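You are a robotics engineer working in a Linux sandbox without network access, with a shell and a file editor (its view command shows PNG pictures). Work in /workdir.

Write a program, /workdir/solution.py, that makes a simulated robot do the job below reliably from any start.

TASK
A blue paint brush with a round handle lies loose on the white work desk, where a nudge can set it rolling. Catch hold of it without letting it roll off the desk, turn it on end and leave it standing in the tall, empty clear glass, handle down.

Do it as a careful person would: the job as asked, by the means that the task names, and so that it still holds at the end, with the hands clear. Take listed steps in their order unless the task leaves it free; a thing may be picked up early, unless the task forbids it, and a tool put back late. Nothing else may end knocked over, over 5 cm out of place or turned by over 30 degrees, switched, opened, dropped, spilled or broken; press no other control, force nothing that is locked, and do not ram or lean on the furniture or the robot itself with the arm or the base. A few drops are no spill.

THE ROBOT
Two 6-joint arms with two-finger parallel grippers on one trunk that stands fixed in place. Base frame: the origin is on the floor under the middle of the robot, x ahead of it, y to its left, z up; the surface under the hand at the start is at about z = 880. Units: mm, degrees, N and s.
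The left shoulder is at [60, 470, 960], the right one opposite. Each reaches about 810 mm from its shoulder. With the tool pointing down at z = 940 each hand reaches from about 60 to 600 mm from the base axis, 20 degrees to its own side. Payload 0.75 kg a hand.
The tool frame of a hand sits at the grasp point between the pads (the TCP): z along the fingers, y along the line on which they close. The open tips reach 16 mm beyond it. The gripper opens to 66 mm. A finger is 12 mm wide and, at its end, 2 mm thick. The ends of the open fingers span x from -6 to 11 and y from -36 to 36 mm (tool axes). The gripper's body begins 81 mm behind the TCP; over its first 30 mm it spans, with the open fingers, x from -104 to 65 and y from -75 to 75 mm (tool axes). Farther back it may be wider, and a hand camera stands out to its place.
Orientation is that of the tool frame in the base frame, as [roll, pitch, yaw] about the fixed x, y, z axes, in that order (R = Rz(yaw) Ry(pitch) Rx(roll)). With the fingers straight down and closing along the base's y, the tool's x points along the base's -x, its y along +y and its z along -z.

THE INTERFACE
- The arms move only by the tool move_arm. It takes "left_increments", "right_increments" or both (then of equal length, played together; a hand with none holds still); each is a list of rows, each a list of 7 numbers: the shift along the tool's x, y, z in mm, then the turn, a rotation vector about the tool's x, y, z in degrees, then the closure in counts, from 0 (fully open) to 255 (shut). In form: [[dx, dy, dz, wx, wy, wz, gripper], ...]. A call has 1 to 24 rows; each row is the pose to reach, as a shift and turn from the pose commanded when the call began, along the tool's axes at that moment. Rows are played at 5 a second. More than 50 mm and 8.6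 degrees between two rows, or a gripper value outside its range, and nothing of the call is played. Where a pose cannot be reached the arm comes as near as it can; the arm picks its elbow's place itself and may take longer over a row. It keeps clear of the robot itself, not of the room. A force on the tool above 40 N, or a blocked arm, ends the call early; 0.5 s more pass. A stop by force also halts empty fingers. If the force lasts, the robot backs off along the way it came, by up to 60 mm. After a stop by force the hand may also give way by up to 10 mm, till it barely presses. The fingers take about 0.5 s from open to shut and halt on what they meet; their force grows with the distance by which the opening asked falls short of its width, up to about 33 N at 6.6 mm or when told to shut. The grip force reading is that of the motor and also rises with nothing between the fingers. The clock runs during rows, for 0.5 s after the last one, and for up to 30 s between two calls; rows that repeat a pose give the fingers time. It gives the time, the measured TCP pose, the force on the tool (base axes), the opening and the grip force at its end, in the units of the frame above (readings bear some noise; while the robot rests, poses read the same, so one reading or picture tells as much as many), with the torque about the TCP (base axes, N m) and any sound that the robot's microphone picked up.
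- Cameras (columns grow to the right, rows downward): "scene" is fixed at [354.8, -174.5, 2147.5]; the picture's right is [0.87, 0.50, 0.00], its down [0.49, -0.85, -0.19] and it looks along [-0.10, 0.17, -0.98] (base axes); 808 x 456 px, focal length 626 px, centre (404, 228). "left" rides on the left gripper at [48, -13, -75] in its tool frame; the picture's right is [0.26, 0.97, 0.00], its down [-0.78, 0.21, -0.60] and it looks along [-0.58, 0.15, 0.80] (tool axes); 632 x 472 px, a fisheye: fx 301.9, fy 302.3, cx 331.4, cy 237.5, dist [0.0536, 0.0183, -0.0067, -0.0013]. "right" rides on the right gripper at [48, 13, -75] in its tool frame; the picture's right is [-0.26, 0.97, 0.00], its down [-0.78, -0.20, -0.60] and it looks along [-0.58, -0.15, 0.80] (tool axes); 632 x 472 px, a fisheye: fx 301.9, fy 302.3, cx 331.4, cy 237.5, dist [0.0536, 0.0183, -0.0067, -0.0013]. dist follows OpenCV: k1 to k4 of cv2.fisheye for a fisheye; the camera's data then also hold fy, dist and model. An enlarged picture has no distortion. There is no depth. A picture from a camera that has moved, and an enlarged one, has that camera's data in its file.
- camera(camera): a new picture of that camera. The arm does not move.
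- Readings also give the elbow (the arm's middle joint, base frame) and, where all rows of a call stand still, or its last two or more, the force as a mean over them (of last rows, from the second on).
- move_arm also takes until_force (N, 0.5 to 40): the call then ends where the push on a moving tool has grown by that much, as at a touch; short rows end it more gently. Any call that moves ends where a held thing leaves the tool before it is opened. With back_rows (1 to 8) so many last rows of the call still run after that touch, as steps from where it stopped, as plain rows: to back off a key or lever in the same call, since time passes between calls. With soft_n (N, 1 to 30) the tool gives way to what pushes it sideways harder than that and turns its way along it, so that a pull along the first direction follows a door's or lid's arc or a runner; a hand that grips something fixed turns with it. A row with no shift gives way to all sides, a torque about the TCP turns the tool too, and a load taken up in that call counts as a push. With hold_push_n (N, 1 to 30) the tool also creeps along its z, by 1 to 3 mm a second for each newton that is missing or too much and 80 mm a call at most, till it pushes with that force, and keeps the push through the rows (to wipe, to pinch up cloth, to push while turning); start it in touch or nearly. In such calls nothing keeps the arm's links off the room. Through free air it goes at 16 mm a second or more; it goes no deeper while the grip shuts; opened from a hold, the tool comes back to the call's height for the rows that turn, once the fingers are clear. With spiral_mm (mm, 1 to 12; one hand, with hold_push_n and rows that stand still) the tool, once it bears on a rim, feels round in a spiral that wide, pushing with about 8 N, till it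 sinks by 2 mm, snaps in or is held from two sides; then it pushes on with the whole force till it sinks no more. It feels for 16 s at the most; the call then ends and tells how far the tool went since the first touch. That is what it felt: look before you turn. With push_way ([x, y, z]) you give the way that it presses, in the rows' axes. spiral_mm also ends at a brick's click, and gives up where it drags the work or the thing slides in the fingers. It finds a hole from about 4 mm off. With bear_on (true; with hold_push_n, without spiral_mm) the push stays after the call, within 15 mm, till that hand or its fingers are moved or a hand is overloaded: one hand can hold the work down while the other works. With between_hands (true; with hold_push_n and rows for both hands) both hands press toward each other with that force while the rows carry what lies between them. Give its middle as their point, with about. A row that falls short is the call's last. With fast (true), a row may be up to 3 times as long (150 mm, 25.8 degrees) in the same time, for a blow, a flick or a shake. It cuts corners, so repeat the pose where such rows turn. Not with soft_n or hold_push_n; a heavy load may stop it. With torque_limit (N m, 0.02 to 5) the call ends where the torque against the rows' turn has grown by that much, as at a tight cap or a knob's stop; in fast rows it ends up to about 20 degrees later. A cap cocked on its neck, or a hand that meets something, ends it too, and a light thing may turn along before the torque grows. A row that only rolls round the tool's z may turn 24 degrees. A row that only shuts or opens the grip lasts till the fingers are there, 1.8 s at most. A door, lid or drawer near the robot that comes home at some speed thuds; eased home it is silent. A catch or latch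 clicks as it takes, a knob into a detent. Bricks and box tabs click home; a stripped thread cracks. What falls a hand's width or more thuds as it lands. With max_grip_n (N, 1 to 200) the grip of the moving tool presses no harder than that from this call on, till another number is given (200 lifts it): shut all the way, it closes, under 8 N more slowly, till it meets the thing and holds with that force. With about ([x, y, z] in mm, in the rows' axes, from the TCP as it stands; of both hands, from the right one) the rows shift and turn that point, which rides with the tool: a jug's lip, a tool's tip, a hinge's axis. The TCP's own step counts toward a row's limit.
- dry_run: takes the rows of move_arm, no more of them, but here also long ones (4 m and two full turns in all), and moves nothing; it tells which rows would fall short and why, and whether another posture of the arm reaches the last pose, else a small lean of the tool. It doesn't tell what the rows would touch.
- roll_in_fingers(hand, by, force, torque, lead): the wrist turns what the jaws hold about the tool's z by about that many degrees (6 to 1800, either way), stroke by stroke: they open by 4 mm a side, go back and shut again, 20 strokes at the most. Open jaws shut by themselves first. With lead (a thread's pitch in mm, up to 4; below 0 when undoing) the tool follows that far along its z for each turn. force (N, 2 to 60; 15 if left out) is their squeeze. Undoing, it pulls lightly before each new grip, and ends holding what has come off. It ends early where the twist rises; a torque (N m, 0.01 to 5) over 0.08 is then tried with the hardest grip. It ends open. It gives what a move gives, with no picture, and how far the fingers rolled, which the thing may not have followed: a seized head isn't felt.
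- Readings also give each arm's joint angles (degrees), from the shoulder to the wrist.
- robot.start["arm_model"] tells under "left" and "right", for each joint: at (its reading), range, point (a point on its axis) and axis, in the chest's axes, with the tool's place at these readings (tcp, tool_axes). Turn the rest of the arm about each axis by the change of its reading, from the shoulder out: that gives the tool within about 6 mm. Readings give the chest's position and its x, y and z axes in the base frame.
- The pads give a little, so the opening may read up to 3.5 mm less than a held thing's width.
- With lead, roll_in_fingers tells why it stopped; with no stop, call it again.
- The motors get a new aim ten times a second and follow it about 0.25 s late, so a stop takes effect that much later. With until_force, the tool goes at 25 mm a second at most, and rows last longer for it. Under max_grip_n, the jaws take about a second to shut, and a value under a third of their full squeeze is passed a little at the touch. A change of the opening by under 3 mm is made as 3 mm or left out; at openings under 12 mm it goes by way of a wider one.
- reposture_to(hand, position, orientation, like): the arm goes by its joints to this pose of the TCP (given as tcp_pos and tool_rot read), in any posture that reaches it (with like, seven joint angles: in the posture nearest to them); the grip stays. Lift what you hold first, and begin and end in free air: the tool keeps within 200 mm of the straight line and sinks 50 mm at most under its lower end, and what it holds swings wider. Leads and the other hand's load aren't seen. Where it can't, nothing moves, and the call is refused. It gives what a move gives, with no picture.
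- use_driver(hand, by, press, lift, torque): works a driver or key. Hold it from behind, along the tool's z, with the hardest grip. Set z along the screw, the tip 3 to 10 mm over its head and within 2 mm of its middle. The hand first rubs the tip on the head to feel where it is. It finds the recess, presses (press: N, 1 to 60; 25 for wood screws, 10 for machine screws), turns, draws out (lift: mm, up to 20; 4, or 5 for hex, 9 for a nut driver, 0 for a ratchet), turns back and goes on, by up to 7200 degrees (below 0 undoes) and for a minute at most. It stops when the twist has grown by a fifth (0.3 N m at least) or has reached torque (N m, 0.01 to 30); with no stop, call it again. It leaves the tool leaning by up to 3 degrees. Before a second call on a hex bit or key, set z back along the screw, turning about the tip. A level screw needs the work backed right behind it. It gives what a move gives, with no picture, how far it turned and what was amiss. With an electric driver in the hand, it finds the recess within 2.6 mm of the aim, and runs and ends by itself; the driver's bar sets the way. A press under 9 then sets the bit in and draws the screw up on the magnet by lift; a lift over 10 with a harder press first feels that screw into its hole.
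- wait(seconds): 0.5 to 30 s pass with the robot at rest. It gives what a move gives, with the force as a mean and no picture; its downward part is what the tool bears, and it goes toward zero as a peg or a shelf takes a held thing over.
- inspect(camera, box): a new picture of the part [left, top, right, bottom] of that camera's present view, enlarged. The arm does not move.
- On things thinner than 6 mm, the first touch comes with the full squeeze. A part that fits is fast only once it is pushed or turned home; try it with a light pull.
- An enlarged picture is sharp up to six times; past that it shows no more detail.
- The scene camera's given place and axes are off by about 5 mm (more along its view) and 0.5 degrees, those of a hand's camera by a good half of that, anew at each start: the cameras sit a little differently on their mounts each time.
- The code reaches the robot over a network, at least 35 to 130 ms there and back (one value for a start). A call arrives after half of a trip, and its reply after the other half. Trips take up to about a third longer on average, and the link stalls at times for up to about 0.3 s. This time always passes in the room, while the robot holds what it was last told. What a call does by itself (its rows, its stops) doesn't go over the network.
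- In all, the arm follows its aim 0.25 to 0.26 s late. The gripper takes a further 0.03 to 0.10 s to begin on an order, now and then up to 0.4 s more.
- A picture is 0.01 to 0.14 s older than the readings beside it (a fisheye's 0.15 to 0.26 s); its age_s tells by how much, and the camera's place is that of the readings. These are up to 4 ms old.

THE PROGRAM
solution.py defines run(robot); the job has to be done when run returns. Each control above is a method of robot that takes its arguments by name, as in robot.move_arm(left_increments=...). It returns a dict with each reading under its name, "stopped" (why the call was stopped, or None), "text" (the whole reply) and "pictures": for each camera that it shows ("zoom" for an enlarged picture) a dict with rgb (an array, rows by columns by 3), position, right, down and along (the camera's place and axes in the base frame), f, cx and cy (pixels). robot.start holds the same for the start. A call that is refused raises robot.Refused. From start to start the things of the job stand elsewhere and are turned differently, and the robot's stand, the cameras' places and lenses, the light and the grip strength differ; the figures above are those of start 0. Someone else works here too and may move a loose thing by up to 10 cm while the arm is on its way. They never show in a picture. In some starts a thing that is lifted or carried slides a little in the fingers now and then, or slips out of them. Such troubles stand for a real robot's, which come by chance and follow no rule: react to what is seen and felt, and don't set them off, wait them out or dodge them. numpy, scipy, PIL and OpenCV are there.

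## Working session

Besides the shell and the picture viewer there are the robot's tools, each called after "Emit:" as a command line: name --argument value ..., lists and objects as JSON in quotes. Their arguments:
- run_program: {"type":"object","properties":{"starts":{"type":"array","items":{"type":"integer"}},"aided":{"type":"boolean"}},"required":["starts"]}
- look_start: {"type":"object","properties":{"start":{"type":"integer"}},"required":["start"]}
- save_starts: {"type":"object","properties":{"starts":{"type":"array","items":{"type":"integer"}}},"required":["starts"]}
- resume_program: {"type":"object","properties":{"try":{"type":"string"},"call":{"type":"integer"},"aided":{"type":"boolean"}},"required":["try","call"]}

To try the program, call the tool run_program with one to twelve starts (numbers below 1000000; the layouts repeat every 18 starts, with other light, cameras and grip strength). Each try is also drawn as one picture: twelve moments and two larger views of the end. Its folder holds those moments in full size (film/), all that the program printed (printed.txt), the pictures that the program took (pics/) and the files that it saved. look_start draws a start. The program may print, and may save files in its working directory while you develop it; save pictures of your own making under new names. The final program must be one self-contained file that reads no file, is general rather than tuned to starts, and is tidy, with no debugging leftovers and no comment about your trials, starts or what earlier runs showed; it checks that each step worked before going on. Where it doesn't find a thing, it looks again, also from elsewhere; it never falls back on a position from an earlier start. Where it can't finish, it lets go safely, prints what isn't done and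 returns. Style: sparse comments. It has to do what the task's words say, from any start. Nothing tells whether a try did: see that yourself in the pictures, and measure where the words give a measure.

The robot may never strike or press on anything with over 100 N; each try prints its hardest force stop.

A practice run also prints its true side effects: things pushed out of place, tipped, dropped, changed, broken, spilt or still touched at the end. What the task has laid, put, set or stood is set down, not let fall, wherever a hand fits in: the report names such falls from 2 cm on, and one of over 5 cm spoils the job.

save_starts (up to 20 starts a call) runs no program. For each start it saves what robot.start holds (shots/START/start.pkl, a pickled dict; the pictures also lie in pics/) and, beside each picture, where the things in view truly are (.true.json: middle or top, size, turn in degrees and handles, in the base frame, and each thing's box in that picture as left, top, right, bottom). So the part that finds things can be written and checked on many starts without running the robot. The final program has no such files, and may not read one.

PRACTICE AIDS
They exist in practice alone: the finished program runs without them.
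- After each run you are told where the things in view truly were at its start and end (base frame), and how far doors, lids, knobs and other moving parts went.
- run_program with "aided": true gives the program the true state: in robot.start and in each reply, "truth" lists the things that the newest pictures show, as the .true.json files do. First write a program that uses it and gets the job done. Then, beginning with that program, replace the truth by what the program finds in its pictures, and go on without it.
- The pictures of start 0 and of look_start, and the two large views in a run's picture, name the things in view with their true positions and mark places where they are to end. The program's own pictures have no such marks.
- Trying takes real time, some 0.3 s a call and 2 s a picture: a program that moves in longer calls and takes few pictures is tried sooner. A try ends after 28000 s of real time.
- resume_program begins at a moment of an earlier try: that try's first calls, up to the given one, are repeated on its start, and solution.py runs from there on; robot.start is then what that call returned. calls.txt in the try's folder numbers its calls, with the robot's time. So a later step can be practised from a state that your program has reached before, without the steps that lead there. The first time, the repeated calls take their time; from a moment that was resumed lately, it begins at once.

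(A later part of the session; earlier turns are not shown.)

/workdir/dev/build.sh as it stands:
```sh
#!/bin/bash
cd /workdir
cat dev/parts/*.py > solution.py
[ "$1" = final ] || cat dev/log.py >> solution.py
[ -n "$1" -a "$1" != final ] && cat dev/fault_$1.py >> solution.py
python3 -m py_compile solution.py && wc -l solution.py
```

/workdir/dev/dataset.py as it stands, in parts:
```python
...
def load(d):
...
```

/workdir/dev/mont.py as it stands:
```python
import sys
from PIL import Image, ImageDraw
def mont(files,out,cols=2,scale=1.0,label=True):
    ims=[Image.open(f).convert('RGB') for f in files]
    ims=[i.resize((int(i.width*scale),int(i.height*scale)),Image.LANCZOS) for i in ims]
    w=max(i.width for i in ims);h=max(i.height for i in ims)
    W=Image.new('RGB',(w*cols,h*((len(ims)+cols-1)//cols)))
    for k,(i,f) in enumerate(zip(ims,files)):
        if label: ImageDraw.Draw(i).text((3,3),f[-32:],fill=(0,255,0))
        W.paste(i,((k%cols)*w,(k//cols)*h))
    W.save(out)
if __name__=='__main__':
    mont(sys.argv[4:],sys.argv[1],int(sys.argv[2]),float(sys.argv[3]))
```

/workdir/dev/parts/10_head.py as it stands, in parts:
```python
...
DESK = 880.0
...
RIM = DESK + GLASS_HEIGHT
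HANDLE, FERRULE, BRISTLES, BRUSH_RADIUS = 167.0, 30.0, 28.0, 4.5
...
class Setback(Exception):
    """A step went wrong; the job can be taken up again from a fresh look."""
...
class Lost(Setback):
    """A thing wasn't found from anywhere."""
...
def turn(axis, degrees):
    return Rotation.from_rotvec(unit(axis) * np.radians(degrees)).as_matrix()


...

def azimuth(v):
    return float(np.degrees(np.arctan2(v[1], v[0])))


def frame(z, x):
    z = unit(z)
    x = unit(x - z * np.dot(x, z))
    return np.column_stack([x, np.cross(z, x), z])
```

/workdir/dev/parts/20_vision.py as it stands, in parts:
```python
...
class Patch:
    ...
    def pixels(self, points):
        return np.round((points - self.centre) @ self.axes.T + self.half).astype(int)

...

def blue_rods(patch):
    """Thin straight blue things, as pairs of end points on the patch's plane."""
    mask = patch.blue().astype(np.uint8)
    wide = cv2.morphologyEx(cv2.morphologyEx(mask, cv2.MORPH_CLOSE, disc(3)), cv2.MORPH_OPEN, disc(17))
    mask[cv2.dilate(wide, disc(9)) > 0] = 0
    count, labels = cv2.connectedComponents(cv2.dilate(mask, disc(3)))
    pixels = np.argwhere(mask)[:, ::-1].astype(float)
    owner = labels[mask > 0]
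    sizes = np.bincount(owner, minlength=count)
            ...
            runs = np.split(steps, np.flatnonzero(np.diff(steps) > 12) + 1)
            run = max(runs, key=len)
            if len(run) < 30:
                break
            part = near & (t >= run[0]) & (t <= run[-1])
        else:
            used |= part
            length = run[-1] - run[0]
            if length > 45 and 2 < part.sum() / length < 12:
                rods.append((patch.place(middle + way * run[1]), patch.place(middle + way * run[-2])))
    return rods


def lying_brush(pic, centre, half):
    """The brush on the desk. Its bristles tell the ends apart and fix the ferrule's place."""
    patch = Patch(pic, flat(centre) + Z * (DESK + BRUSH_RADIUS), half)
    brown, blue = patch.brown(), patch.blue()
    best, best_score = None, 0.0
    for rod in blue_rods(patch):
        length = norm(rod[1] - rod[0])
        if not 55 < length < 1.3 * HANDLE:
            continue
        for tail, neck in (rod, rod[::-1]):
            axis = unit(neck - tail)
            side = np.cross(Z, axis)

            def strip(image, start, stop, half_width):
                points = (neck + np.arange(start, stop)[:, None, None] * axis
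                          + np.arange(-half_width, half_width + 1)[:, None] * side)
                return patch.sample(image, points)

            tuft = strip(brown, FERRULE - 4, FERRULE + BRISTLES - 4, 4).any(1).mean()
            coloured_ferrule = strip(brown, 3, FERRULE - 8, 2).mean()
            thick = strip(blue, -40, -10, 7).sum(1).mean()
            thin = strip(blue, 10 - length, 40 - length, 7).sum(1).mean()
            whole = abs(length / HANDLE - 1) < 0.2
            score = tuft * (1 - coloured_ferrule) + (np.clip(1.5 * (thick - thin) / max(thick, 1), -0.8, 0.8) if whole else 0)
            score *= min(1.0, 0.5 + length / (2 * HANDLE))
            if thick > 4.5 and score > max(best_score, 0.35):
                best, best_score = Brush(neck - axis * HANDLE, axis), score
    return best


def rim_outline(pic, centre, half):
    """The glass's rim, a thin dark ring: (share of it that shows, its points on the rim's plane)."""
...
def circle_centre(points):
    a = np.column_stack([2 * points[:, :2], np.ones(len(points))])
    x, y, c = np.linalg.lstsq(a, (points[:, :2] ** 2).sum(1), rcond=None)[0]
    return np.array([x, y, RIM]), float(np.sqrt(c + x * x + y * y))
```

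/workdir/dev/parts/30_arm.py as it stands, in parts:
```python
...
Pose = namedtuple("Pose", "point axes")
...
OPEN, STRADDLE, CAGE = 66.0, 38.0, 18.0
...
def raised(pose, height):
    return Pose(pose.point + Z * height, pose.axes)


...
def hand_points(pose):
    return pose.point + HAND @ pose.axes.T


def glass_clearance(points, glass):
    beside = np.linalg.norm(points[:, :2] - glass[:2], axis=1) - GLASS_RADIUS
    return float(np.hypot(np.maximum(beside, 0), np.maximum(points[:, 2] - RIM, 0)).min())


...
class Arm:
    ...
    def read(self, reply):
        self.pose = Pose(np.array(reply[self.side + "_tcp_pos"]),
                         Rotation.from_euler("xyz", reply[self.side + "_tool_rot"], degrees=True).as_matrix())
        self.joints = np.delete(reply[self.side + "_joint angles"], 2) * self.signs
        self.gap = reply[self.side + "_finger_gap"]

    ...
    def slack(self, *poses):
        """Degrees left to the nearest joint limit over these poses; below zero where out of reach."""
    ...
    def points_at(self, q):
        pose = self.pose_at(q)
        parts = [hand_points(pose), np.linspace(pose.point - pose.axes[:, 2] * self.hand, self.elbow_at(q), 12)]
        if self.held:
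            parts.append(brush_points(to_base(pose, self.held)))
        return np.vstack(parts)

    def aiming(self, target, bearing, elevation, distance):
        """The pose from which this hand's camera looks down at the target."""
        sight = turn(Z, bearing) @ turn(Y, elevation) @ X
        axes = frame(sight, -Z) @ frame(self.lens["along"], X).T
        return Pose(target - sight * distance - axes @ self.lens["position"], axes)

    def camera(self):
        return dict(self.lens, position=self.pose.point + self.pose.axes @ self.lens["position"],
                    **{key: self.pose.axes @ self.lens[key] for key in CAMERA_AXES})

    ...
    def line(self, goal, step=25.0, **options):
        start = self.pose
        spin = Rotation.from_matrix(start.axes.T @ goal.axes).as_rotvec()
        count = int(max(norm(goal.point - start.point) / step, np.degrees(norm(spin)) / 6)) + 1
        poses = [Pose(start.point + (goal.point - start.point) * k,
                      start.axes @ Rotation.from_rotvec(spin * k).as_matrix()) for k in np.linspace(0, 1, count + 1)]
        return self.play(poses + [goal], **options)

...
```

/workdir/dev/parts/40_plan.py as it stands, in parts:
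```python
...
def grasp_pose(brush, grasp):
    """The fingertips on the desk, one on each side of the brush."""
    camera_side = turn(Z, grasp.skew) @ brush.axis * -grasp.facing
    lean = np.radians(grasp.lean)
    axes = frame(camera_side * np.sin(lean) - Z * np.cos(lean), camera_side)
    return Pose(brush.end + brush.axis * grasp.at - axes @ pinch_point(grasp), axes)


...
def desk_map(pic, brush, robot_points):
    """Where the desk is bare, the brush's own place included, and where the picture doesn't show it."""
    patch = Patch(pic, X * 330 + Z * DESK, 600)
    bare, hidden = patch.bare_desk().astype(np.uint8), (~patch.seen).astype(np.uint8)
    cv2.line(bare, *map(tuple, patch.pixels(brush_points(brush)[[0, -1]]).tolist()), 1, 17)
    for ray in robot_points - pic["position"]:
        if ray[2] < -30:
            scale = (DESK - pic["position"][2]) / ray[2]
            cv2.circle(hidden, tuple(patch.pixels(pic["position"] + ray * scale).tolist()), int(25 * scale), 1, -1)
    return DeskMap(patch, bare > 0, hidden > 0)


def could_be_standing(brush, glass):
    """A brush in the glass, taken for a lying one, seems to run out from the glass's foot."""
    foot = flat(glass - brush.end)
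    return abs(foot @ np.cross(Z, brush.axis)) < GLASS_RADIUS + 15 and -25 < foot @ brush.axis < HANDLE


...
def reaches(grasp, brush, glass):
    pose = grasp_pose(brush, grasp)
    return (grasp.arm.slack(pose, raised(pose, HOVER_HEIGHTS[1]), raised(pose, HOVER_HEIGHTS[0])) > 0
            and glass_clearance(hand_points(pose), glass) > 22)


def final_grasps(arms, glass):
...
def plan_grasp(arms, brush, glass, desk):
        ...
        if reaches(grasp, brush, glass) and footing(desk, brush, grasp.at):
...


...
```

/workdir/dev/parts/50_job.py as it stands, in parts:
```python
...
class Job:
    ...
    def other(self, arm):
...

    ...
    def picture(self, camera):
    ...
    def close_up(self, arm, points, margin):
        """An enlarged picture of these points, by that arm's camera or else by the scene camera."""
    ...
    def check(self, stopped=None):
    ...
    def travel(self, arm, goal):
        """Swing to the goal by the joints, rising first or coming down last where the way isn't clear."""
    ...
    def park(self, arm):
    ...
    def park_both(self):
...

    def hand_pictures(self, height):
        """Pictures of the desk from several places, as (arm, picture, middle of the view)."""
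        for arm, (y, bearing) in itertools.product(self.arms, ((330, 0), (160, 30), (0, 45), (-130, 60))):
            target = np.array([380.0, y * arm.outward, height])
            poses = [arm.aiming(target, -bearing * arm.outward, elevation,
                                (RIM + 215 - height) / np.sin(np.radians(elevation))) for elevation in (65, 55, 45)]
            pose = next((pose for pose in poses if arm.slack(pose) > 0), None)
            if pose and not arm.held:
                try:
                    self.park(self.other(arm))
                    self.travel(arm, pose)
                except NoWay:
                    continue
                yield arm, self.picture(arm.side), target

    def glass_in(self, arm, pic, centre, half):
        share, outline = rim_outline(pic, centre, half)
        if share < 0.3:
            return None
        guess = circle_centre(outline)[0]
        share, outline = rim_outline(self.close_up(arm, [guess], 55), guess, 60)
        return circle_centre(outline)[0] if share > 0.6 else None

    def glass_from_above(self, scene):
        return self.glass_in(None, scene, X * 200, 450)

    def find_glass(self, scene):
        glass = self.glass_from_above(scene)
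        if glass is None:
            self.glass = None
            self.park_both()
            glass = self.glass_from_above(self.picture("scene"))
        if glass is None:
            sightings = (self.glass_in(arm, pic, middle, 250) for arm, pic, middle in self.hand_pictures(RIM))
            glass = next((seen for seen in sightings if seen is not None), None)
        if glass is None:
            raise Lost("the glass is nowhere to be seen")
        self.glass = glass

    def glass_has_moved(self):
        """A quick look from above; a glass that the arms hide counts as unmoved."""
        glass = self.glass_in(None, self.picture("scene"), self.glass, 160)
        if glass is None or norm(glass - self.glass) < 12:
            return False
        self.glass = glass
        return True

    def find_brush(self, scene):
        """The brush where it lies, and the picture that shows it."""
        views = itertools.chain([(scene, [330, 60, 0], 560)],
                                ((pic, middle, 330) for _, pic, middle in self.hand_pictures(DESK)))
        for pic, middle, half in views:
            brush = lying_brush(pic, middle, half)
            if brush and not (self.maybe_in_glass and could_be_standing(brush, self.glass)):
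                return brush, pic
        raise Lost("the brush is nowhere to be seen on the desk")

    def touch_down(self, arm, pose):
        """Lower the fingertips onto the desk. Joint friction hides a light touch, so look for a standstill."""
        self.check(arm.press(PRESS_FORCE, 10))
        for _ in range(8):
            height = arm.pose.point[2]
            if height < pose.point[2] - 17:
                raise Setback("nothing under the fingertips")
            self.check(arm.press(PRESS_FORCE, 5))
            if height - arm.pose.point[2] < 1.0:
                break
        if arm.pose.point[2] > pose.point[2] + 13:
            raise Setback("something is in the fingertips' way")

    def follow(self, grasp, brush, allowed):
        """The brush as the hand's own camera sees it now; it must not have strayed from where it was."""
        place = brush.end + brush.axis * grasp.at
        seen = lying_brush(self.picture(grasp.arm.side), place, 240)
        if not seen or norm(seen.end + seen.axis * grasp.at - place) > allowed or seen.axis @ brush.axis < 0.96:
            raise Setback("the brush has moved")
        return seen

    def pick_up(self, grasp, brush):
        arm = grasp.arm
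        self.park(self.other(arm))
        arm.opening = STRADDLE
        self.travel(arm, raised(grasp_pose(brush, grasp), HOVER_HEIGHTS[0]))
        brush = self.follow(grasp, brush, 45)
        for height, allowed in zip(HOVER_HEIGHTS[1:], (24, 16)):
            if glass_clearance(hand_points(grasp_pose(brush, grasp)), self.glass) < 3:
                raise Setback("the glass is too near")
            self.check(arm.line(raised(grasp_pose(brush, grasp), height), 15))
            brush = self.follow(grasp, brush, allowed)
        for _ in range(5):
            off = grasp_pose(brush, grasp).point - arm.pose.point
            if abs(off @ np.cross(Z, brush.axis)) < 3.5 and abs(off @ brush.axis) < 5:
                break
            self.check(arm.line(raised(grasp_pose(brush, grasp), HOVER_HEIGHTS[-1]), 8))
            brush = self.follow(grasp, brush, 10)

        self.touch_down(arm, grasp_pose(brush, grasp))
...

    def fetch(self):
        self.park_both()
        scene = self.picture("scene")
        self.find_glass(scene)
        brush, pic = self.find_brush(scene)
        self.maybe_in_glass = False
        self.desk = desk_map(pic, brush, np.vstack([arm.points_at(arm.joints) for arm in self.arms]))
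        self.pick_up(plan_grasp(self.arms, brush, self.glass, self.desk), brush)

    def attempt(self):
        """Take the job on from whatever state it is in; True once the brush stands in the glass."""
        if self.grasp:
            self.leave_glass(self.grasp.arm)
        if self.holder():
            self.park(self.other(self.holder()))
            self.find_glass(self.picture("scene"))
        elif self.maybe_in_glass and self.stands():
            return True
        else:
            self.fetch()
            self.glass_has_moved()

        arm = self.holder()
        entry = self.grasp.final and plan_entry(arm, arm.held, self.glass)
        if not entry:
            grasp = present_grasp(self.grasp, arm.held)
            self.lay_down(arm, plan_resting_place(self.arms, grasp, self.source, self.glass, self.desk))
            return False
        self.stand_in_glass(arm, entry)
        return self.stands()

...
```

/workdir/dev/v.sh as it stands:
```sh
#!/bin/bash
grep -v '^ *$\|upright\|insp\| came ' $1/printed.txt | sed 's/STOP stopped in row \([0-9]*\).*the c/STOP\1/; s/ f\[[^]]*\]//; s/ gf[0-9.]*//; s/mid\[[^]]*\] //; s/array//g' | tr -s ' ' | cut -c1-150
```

```bash
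cd /workdir; python3 dev/mont.py /tmp/m.png 4 0.6 runs/015_start17/pics/{017,031,055,058,060,073,114}_left.png runs/015_start23/pics/{022,032,054}_left.png runs/015_start7/pics/{014,021}_left.png; dev/v.sh runs/015_start13 | grep  'rim_out\|lying_brush end\|Taking' | cut -c1-100 | sed -n 1,200p | tail -50
```

```text
 lying_brush end[252.7 240.9 884.5] axis[-0.02, -1.0, 0.0] az-91
Taking a fresh look: the brush has moved.
 rim_outline (0.0, False)
 rim_outline (0.38, (([ 423. , 381.4, 1030. ]), 31.3813942082601))
 rim_outline (0.64, (([ 422.2, 382.1, 1030. ]), 30.994179807869685))
 lying_brush end[230.3 200.9 884.5] axis[-0.04, -1.0, 0.0] az-92
 lying_brush end[253.6 239.9 884.5] axis[-0.03, -1.0, 0.0] az-92
Taking a fresh look: the brush has moved.
 rim_outline (0.0, False)
 rim_outline (0.33, (([ 544.4, 107.5, 1030. ]), 26.00231858203951))
 rim_outline (0.36, (([ 536.5, 113.4, 1030. ]), 32.26186010460467))
 rim_outline (0.35, (([ 441.7, -170. , 1030. ]), 24.826713208239656))
 rim_outline (0.31, (([ 446.1, -182.8, 1030. ]), 28.1077537065295))
 rim_outline (0.78, (([ 260.9, -185.3, 1030. ]), 27.785843461453037))
 rim_outline (0.81, (([ 261. , -185.3, 1030. ]), 27.83500916561431))
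 lying_brush end[229.4 201.9 884.5] axis[-0.03, -1.0, 0.0] az-92
 lying_brush end[253.5 240.9 884.5] axis[-0.02, -1.0, 0.0] az-91
Taking a fresh look: the brush has moved.
 rim_outline (0.29, (([ 584.3, 385.2, 1030. ]), 29.470454544031327))
 rim_outline (0.32, (([ 543.6, 108.8, 1030. ]), 26.94662520560923))
 rim_outline (0.43, (([ 544.8, 141.9, 1030. ]), 28.003917290466575))
 rim_outline (0.28, (([ 229.8, -143.7, 1030. ]), 27.698108713706922))
 rim_outline (0.78, (([ 260. , -185.1, 1030. ]), 27.759608070105656))
 rim_outline (0.82, (([ 260.6, -185.1, 1030. ]), 27.804254585027362))
 lying_brush end[229.6 201.8 884.5] axis[-0.03, -1.0, 0.0] az-92
 lying_brush end[253.7 240.9 884.5] axis[-0.02, -1.0, 0.0] az-91
Taking a fresh look: the brush has moved.
 rim_outline (0.0, False)
 rim_outline (0.38, (([ 422.7, 384.2, 1030. ]), 33.76402667159405))
 rim_outline (0.62, (([ 419.9, 382.2, 1030. ]), 30.60003567829197))
 lying_brush end[230.2 203.9 884.5] axis[-0.04, -1.0, 0.0] az-92
 lying_brush end[253.1 240. 884.5] axis[-0.02, -1.0, 0.0] az-91
 lying_brush end[253.9 237. 884.5] axis[-0.0, -1.0, 0.0] az-90
 lying_brush end[253.6 237. 884.5] axis[0.01, -1.0, 0.0] az-90
 lying_brush end[256. 236. 884.5] axis[0.01, -1.0, 0.0] az-90
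Taking a fresh look: the brush can't be made out at the glass.
 rim_outline (0.76, (([ 260.4, -185.7, 1030. ]), 27.703896083914064))
 rim_outline (0.79, (([ 260.8, -185.7, 1030. ]), 27.747649227109058))
 rim_outline (1.0, (([ 269. , -148.4, 1030. ]), 32.422344903052945))
 rim_outline (0.99, (([ 263.9, -168.9, 1030. ]), 30.793471391089998))
 rim_outline (0.97, (([ 263.8, -168.9, 1030. ]), 30.8439804912127))
 rim_outline (0.97, (([ 268.9, -148.4, 1030. ]), 32.382648594529854))
 rim_outline (0.97, (([ 268.8, -148.4, 1030. ]), 32.35946540754546))
 rim_outline (0.94, (([ 263.8, -168.8, 1030. ]), 30.811439574525643))
 rim_outline (0.92, (([ 263.8, -168.9, 1030. ]), 30.815193523827734))
 rim_outline (0.94, (([ 268.9, -148.1, 1030. ]), 32.34641285203363))
 rim_outline (0.96, (([ 269.1, -148. , 1030. ]), 32.367590224616194))
 rim_outline (0.9, (([ 263.9, -168.7, 1030. ]), 30.89009919551482))
 rim_outline (0.83, (([ 264.3, -168.5, 1030. ]), 30.858869066095387))
 rim_outline (0.82, (([ 269.3, -147.4, 1030. ]), 32.7922795283192))
```

View /tmp/m.png

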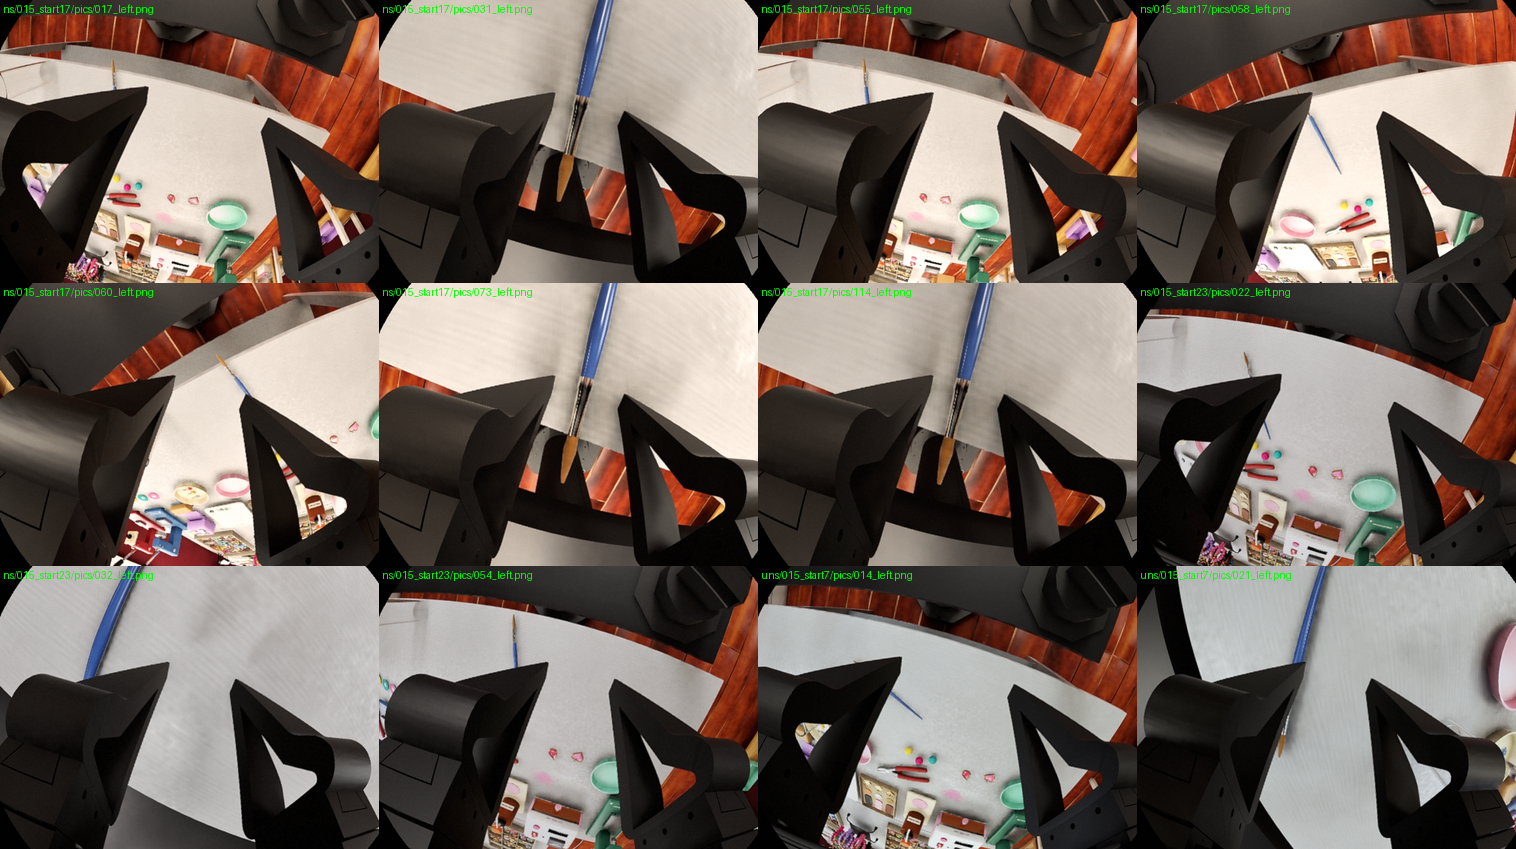

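```bash
cd /workdir; cat > dev/ed.py <<'E'
V='/workdir/dev/parts/20_vision.py'; M='/workdir/dev/parts/25_measure.py'; A='/workdir/dev/parts/30_arm.py'; P='/workdir/dev/parts/40_plan.py'; J='/workdir/dev/parts/50_job.py'; H='/workdir/dev/parts/10_head.py'
def sub(p,a,b):
    s=open(p).read(); assert s.count(a)>=1,(p,a); open(p,'w').write(s.replace(a,b))
def between(p,a,b,new):
    s=open(p).read(); i=s.index(a); j=s.index(b,i); open(p,'w').write(s[:i]+new+s[j:])
E
python3 - <<'E'
exec(open('/workdir/dev/ed.py').read())
sub(V,"def blue_rods(patch):","def blue_rods(patch, shortest):")
sub(V,"if length > 45 and 2 <","if length > shortest and 2 <")
sub(V,"def lying_brush(pic, centre, half):","def lying_brush(pic, centre, half, shortest=55):")
sub(V,"for rod in blue_rods(patch):","for rod in blue_rods(patch, shortest):")
sub(V,"if not 55 < length < 1.3 * HANDLE:","if length > 1.3 * HANDLE:")
sub(M,"blue_rods(patch)","blue_rods(patch, 45)")
between(A,"    def aiming","    def camera",'''    def aiming(self, target, bearing, elevation, distance, beyond=0):
        """The pose from which this hand's camera looks down at the target, or so many degrees beyond it."""
        axes = frame(downward(bearing, elevation - beyond), -Z) @ frame(self.lens["along"], X).T
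        return Pose(target - downward(bearing, elevation) * distance - axes @ self.lens["position"], axes)

''')
sub(H,"def azimuth","def downward(bearing, elevation):\n    return turn(Z, bearing) @ turn(Y, elevation) @ X\n\n\ndef azimuth")
sub(P,"sight = turn(Z, bearing) @ turn(Y, elevation) @ X","sight = downward(bearing, elevation)")
between(J,"    def hand_pictures","    def glass_has_moved",'''    def hand_pictures(self, height):
        """Pictures of the desk from several places, past the fingers, as (arm, picture, middle of the view)."""
        for arm, (y, bearing) in itertools.product(self.arms, ((330, 0), (160, 30), (0, 45), (-130, 60))):
            target = np.array([380.0, y * arm.outward, height])
            poses = [arm.aiming(target, -bearing * arm.outward, slope,
                                (RIM + 215 - height) / np.sin(np.radians(slope)), 22) for slope in (70, 60, 50)]
            pose = next((pose for pose in poses if arm.slack(pose) > 0), None)
            if pose and not arm.held:
                arm.opening = OPEN
                try:
                    self.park(self.other(arm))
                    self.travel(arm, pose)
                except NoWay:
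                    continue
                yield arm, self.picture(arm.side), target

    def glass_in(self, arm, pic, centre, half):
        """(share of the rim that shows in a close-up, the rim's centre); (0, None) if too little does."""
        share, outline = rim_outline(pic, centre, half)
        if share > 0.3:
            guess = circle_centre(outline)[0]
            share, outline = rim_outline(self.close_up(arm, [guess], 55), guess, 60)
        return (share, circle_centre(outline)[0]) if share > 0.6 else (0.0, None)

    def glass_from_above(self):
        return self.glass_in(None, self.picture("scene"), X * 200, 450)

    def find_glass(self):
        share, self.glass = self.glass_from_above()
        if not share:
            self.park_both()
            share, self.glass = self.glass_from_above()
        if share:
            return
        best = None
        for arm, pic, middle in self.hand_pictures(RIM):
            share, best = max((share, best), self.glass_in(arm, pic, middle, 250), key=lambda seen: seen[0])
            if share > 0.85:
                break
        if not share:
            raise Lost("the glass is nowhere to be seen")
        self.glass = best

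''')
sub(J,'glass = self.glass_in(None, self.picture("scene"), self.glass, 160)\n        if glass is None or','share, glass = self.glass_in(None, self.picture("scene"), self.glass, 160)\n        if not share or')
between(J,"    def find_brush","    def touch_down",'''    def find_brush(self):
        """The brush where it lies; maps the free desk on the way."""
        scene = self.picture("scene")
        robot_points = np.vstack([arm.points_at(arm.joints) for arm in self.arms])
        views = itertools.chain([(scene, [330, 60, 0], 560)],
                                ((pic, middle, 330) for _, pic, middle in self.hand_pictures(DESK)))
        for pic, middle, half in views:
            brush = lying_brush(pic, middle, half)
            if brush and not (self.maybe_in_glass and could_be_standing(brush, self.glass)):
                self.maybe_in_glass, self.desk = False, desk_map(scene, brush, robot_points)
                return brush
        raise Lost("the brush is nowhere to be seen on the desk")

''')
between(J,"    def fetch","    def attempt",'''    def fetch(self):
        self.park_both()
        self.find_glass()
        brush = self.find_brush()
        self.pick_up(plan_grasp(self.arms, brush, self.glass, self.desk), brush)

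''')
sub(J,'self.find_glass(self.picture("scene"))','self.find_glass()')
sub(J,"place, 240)","place, 240, 30)")
sub(J,"self.follow(grasp, brush, 45)","self.follow(grasp, brush, 70)")
sub(J,'''            if glass_clearance(hand_points(grasp_pose(brush, grasp)), self.glass) < 3:
                raise Setback("the glass is too near")
            self.check(arm.line(raised(grasp_pose(brush, grasp), height), 15))
''','''            pose = grasp_pose(brush, grasp)
            if glass_clearance(hand_points(pose), self.glass) < 3 or arm.slack(pose) < -6:
                raise Setback("the brush lies too near the glass or too far off")
            self.check(arm.line(raised(pose, height), 15))
''')
sub(P,'''    for ray in robot_points - pic["position"]:
        if ray[2] < -30:
            scale = (DESK - pic["position"][2]) / ray[2]
            cv2.circle(hidden, tuple(patch.pixels(pic["position"] + ray * scale).tolist()), int(25 * scale), 1, -1)
''','''    rays = robot_points - pic["position"]
    for pixel in patch.pixels(pic["position"] + rays * (DESK - pic["position"][2]) / rays[:, 2:]).tolist():
        cv2.circle(hidden, tuple(pixel), 35, 1, -1)
''')
E
cat > dev/fault_blind.py <<'E'

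Job.glass_from_above = lambda self: (0.0, None)
Job.glass_has_moved = lambda self: False
_lb = lying_brush
lying_brush = lambda pic, c, h, *a: None if h == 560 else _lb(pic, c, h, *a)
E
cat > dev/fault_drop.py <<'E'

# opens the fingers once at a chosen moment of the carry, to exercise the recovery
_play = Arm.play
_state = {'n': 0, 'done': False}
def _faulty(self, poses, **kw):
    if self.held and not _state['done']:
        _state['n'] += 1
        mode = int(abs(self.robot.start['left_tcp_pos'][0]) * 10) % 4
        if (mode == 0 and _state['n'] == 2) or (mode == 1 and len(poses) > 12 and 'hold_push_n' not in kw) or (mode == 2 and _state['n'] == 6) or (mode == 3 and _state['n'] == 4):
            _state['done'] = True
            print('FAULT mode', mode)
            if mode == 1: _play(self, poses[:6])
            self.opening = 30; _play(self, [self.pose] * 3); self.opening = 0; _play(self, [self.pose] * 3)
            return 'held thing left'
    return _play(self, poses, **kw)
Arm.play = _faulty
E
dev/build.sh drop; python3 - <<'E'
import pickle
print({k:int(abs(pickle.load(open(f'/workdir/shots/{k}/start.pkl','rb'))['left_tcp_pos'][0])*10)%4 for k in range(18,36)})
E
```

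```text
1141 solution.py
{18: 3, 19: 0, 20: 0, 21: 2, 22: 3, 23: 2, 24: 1, 25: 2, 26: 0, 27: 0, 28: 1, 29: 3, 30: 2, 31: 3, 32: 0, 33: 1, 34: 2, 35: 1}
```

```bash
cd /workdir; ls; ls runs | tail -20; cat dev/build.sh; wc -l dev/parts/*.py; cat dev/fault_drop.py
```

```text
__pycache__
dev
pics
runs
shots
solution.py
start0
009_start3
009_start4
009_start8
010_start10
010_start11
010_start12
010_start13
010_start14
010_start15
010_start17
010_start5
010_start6
010_start7
010_start9
011_start17
012_start7
015_start13
015_start17
015_start23
015_start7
#!/bin/bash
cd /workdir
cat dev/parts/*.py > solution.py
[ "$1" = final ] || cat dev/log.py >> solution.py
[ -n "$1" -a "$1" != final ] && cat dev/fault_$1.py >> solution.py
python3 -m py_compile solution.py && wc -l solution.py
   75 dev/parts/10_head.py
  175 dev/parts/20_vision.py
   51 dev/parts/25_measure.py
  170 dev/parts/30_arm.py
  179 dev/parts/40_plan.py
  405 dev/parts/50_job.py
 1055 total

# opens the fingers once at a chosen moment of the carry, to exercise the recovery
_play = Arm.play
_state = {'n': 0, 'done': False}
def _faulty(self, poses, **kw):
    if self.held and not _state['done']:
        _state['n'] += 1
        mode = int(abs(self.robot.start['left_tcp_pos'][0]) * 10) % 4
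        if (mode == 0 and _state['n'] == 2) or (mode == 1 and len(poses) > 12 and 'hold_push_n' not in kw) or (mode == 2 and _state['n'] == 6) or (mode == 3 and _state['n'] == 4):
            _state['done'] = True
            print('FAULT mode', mode)
            if mode == 1: _play(self, poses[:6])
            self.opening = 30; _play(self, [self.pose] * 3); self.opening = 0; _play(self, [self.pose] * 3)
            return 'held thing left'
    return _play(self, poses, **kw)
Arm.play = _faulty
```

```bash
cd /workdir; cat dev/parts/10_head.py dev/parts/20_vision.py
```

```text
"""Pick up the blue paint brush and stand it, handle down, in the tall glass."""
import itertools
from collections import namedtuple

import cv2
import numpy as np
from scipy.optimize import least_squares
from scipy.spatial import cKDTree
from scipy.spatial.transform import Rotation

X, Y, Z = np.eye(3)
DESK = 880.0
FREE_STRIP = (150.0, 650.0)  # x between the robot's own base and the tall things at the back
GLASS_RADIUS, RIM_RADIUS, GLASS_HEIGHT, GLASS_DEPTH = 32.0, 30.7, 150.0, 136.0
RIM = DESK + GLASS_HEIGHT
HANDLE, FERRULE, BRISTLES, BRUSH_RADIUS = 167.0, 30.0, 28.0, 4.5
CAMERA_AXES = ("right", "down", "along")

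# end: the handle's free end; axis: unit vector from there toward the bristles.
Brush = namedtuple("Brush", "end axis")


class Setback(Exception):
    """A step went wrong; the job can be taken up again from a fresh look."""


class NoWay(Setback):
    """No free path was found; nothing has moved."""


class Lost(Setback):
    """A thing wasn't found from anywhere."""


class Trouble(Exception):
    """The job can't be finished."""


def norm(v):
    return float(np.linalg.norm(v))


def unit(v):
    return np.asarray(v, float) / norm(v)


def flat(v):
    return np.asarray(v, float) * [1, 1, 0]


def turn(axis, degrees):
    return Rotation.from_rotvec(unit(axis) * np.radians(degrees)).as_matrix()


def angle_between(a, b):
    return float(np.degrees(Rotation.from_matrix(a.T @ b).magnitude()))


def heading(degrees):
    return np.array([np.cos(np.radians(degrees)), np.sin(np.radians(degrees)), 0.0])


def downward(bearing, elevation):
    return turn(Z, bearing) @ turn(Y, elevation) @ X


def azimuth(v):
    return float(np.degrees(np.arctan2(v[1], v[0])))


def frame(z, x):
    z = unit(z)
    x = unit(x - z * np.dot(x, z))
    return np.column_stack([x, np.cross(z, x), z])


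# ---------------------------------------------------------------- seeing

def project(pic, points):
    v = points - pic["position"]
    x, y, z = v @ pic["right"], v @ pic["down"], v @ pic["along"]
    if pic.get("model") == "fisheye":
        r = np.maximum(np.hypot(x, y), 1e-6)
        t = np.minimum(np.arctan2(r, z), 1.4)
        gain = t * np.polyval([*pic["dist"][::-1], 1.0], t * t) / r
    else:
        gain = 1 / np.maximum(z, 1e-3)
    return pic["cx"] + pic["f"] * x * gain, pic["cy"] + pic.get("fy", pic["f"]) * y * gain


def disc(diameter):
    size = int(diameter) | 1
    return cv2.getStructuringElement(cv2.MORPH_ELLIPSE, (size, size))


class Patch:
    """A picture laid onto a plane of the room, one pixel to the millimetre, the desk made white."""

    def __init__(self, pic, centre, half, across=X, along=Y):
        self.centre, self.half, self.axes = np.asarray(centre, float), int(half), np.array([across, along])
        grid = np.arange(2 * self.half + 1)
        u, v = project(pic, self.place(np.stack(np.meshgrid(grid, grid), -1)))
        rows, columns = pic["rgb"].shape[:2]
        self.seen = (u >= 1) & (u <= columns - 2) & (v >= 1) & (v <= rows - 2)
        u, v = (np.clip(a, -9, 9999).astype(np.float32) for a in (u, v))
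        rgb = cv2.remap(pic["rgb"].astype(np.float32), u, v, cv2.INTER_LINEAR, borderMode=cv2.BORDER_REPLICATE)
        self.rgb = rgb / self.white(rgb[self.seen]) * self.seen[..., None]

    @staticmethod
    def white(pixels):
        if len(pixels) < 100:
            return np.full(3, 255.0)
        level = pixels.min(1)
        low, high = np.percentile(level, [75, 96])
        return np.maximum(np.median(pixels[(level >= low) & (level <= high)], 0), 40)

    def place(self, pixels):
        return self.centre + (np.asarray(pixels, float) - self.half) @ self.axes

    def pixels(self, points):
        return np.round((points - self.centre) @ self.axes.T + self.half).astype(int)

    def sample(self, image, points):
        pixels = np.clip(self.pixels(points), 0, 2 * self.half)
        return image[pixels[..., 1], pixels[..., 0]]

    def blue(self):
        r, g, b = np.moveaxis(self.rgb, -1, 0)
        return (b - r > 0.07 + 0.2 * b) & (b - g > 0.03 + 0.12 * b) & (g - r > -0.02)

    def brown(self):
        r, g, b = np.moveaxis(self.rgb, -1, 0)
        return (r - b > 0.08 + 0.2 * r) & (r > g) & (g - b > 0.2 * (r - b))

    def bare_desk(self):
        high, low = self.rgb.max(-1), self.rgb.min(-1)
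        return (low > 0.42) & (high - low < 0.17 * high)


def blue_rods(patch, shortest):
    """Thin straight blue things, as pairs of end points on the patch's plane."""
    mask = patch.blue().astype(np.uint8)
    wide = cv2.morphologyEx(cv2.morphologyEx(mask, cv2.MORPH_CLOSE, disc(3)), cv2.MORPH_OPEN, disc(17))
    mask[cv2.dilate(wide, disc(9)) > 0] = 0
    count, labels = cv2.connectedComponents(cv2.dilate(mask, disc(3)))
    pixels = np.argwhere(mask)[:, ::-1].astype(float)
    owner = labels[mask > 0]
    sizes = np.bincount(owner, minlength=count)
    rods, used = [], np.zeros(len(pixels), bool)
    for label in np.argsort(-sizes)[:12]:
        part = owner == label
        if sizes[label] < 60 or used[part].mean() > 0.5:
            continue
        for _ in range(4):
            middle = pixels[part].mean(0)
            way, side = np.linalg.svd(pixels[part] - middle, full_matrices=False)[2]
            t = (pixels - middle) @ way
            near = np.abs((pixels - middle) @ side) < 7
            steps = np.sort(t[near])
            runs = np.split(steps, np.flatnonzero(np.diff(steps) > 12) + 1)
            run = max(runs, key=len)
            if len(run) < 30:
                break
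            part = near & (t >= run[0]) & (t <= run[-1])
        else:
            used |= part
            length = run[-1] - run[0]
            if length > shortest and 2 < part.sum() / length < 12:
                rods.append((patch.place(middle + way * run[1]), patch.place(middle + way * run[-2])))
    return rods


def lying_brush(pic, centre, half, shortest=55):
    """The brush on the desk. Its bristles tell the ends apart and fix the ferrule's place."""
    patch = Patch(pic, flat(centre) + Z * (DESK + BRUSH_RADIUS), half)
    brown, blue = patch.brown(), patch.blue()
    best, best_score = None, 0.0
    for rod in blue_rods(patch, shortest):
        length = norm(rod[1] - rod[0])
        if length > 1.3 * HANDLE:
            continue
        for tail, neck in (rod, rod[::-1]):
            axis = unit(neck - tail)
            side = np.cross(Z, axis)

            def strip(image, start, stop, half_width):
                points = (neck + np.arange(start, stop)[:, None, None] * axis
                          + np.arange(-half_width, half_width + 1)[:, None] * side)
                return patch.sample(image, points)

            tuft = strip(brown, FERRULE - 4, FERRULE + BRISTLES - 4, 4).any(1).mean()
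            coloured_ferrule = strip(brown, 3, FERRULE - 8, 2).mean()
            thick = strip(blue, -40, -10, 7).sum(1).mean()
            thin = strip(blue, 10 - length, 40 - length, 7).sum(1).mean()
            whole = abs(length / HANDLE - 1) < 0.2
            score = tuft * (1 - coloured_ferrule) + (np.clip(1.5 * (thick - thin) / max(thick, 1), -0.8, 0.8) if whole else 0)
            score *= min(1.0, 0.5 + length / (2 * HANDLE))
            if thick > 4.5 and score > max(best_score, 0.35):
                best, best_score = Brush(neck - axis * HANDLE, axis), score
    return best


def rim_outline(pic, centre, half):
    """The glass's rim, a thin dark ring: (share of it that shows, its points on the rim's plane)."""
    patch = Patch(pic, flat(centre) + Z * RIM, half)
    grey = cv2.GaussianBlur(patch.rgb.max(-1), (0, 0), 0.6)
    around = cv2.morphologyEx(grey, cv2.MORPH_CLOSE, disc(7))
    dark = (around - grey) / (around + 0.15)
    line = np.clip((dark - 0.06) / 0.12, 0, 1)
    loose = cv2.dilate(line, disc(5))
    offsets = np.hypot(*np.meshgrid(np.arange(-46, 47), np.arange(-46, 47)))

    def ring(image, radius):
        kernel = (np.abs(offsets - radius) < 0.8).astype(np.float32)
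        return cv2.filter2D(image, -1, kernel / kernel.sum(), borderType=cv2.BORDER_CONSTANT)

    votes = np.max([ring(loose, RIM_RADIUS * k) for k in (0.9, 1.0, 1.1)], 0) - 0.7 * ring(loose, RIM_RADIUS + 11)
    votes[:, :max(int(FREE_STRIP[0] - centre[0] + half), 0)] = -1
    phi = np.linspace(0, 2 * np.pi, 72, endpoint=False)
    spokes = np.column_stack([np.cos(phi), np.sin(phi)])
    basis = np.column_stack([np.ones(72), spokes, np.cos(2 * phi), np.sin(2 * phi)])
    radii = np.arange(RIM_RADIUS - 10, RIM_RADIUS + 10, 0.25)
    picks = (np.random.default_rng(0).integers(0, 15, (400, 5)) + np.arange(5) * 14
             + np.arange(400)[:, None]) % 72
    best = (0.0, None)
    for _ in range(8):
        _, top, _, peak = cv2.minMaxLoc(votes)
        if top < 0.15:
            break
        cv2.circle(votes, peak, 12, -1.0, -1)
        grid = (peak + spokes[:, None] * radii[:, None]).astype(np.float32)
        profile = cv2.remap(dark, grid[..., 0], grid[..., 1], cv2.INTER_CUBIC)
        found, strong = radii[profile.argmax(1)], profile.max(1) > 0.1
        shapes = np.einsum("nij,nj->ni", np.linalg.pinv(basis[picks]), found[picks])
        sound = (np.abs(shapes[:, 0] / RIM_RADIUS - 1) < 0.17) & (np.hypot(*shapes[:, 3:].T) < 3.5)
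        hits = (np.abs(shapes @ basis.T - found) < 1.0) & strong & sound[:, None]
        good = hits[hits.sum(1).argmax()]
        if good.sum() < 20:
            continue
        good = (np.abs(basis @ np.linalg.lstsq(basis[good], found[good], rcond=None)[0] - found) < 1.0) & strong
        if good.mean() > best[0]:
            best = (float(good.mean()), patch.place(peak + spokes[good] * found[good, None]))
    return best


def circle_centre(points):
    a = np.column_stack([2 * points[:, :2], np.ones(len(points))])
    x, y, c = np.linalg.lstsq(a, (points[:, :2] ** 2).sum(1), rcond=None)[0]
    return np.array([x, y, RIM]), float(np.sqrt(c + x * x + y * y))
```

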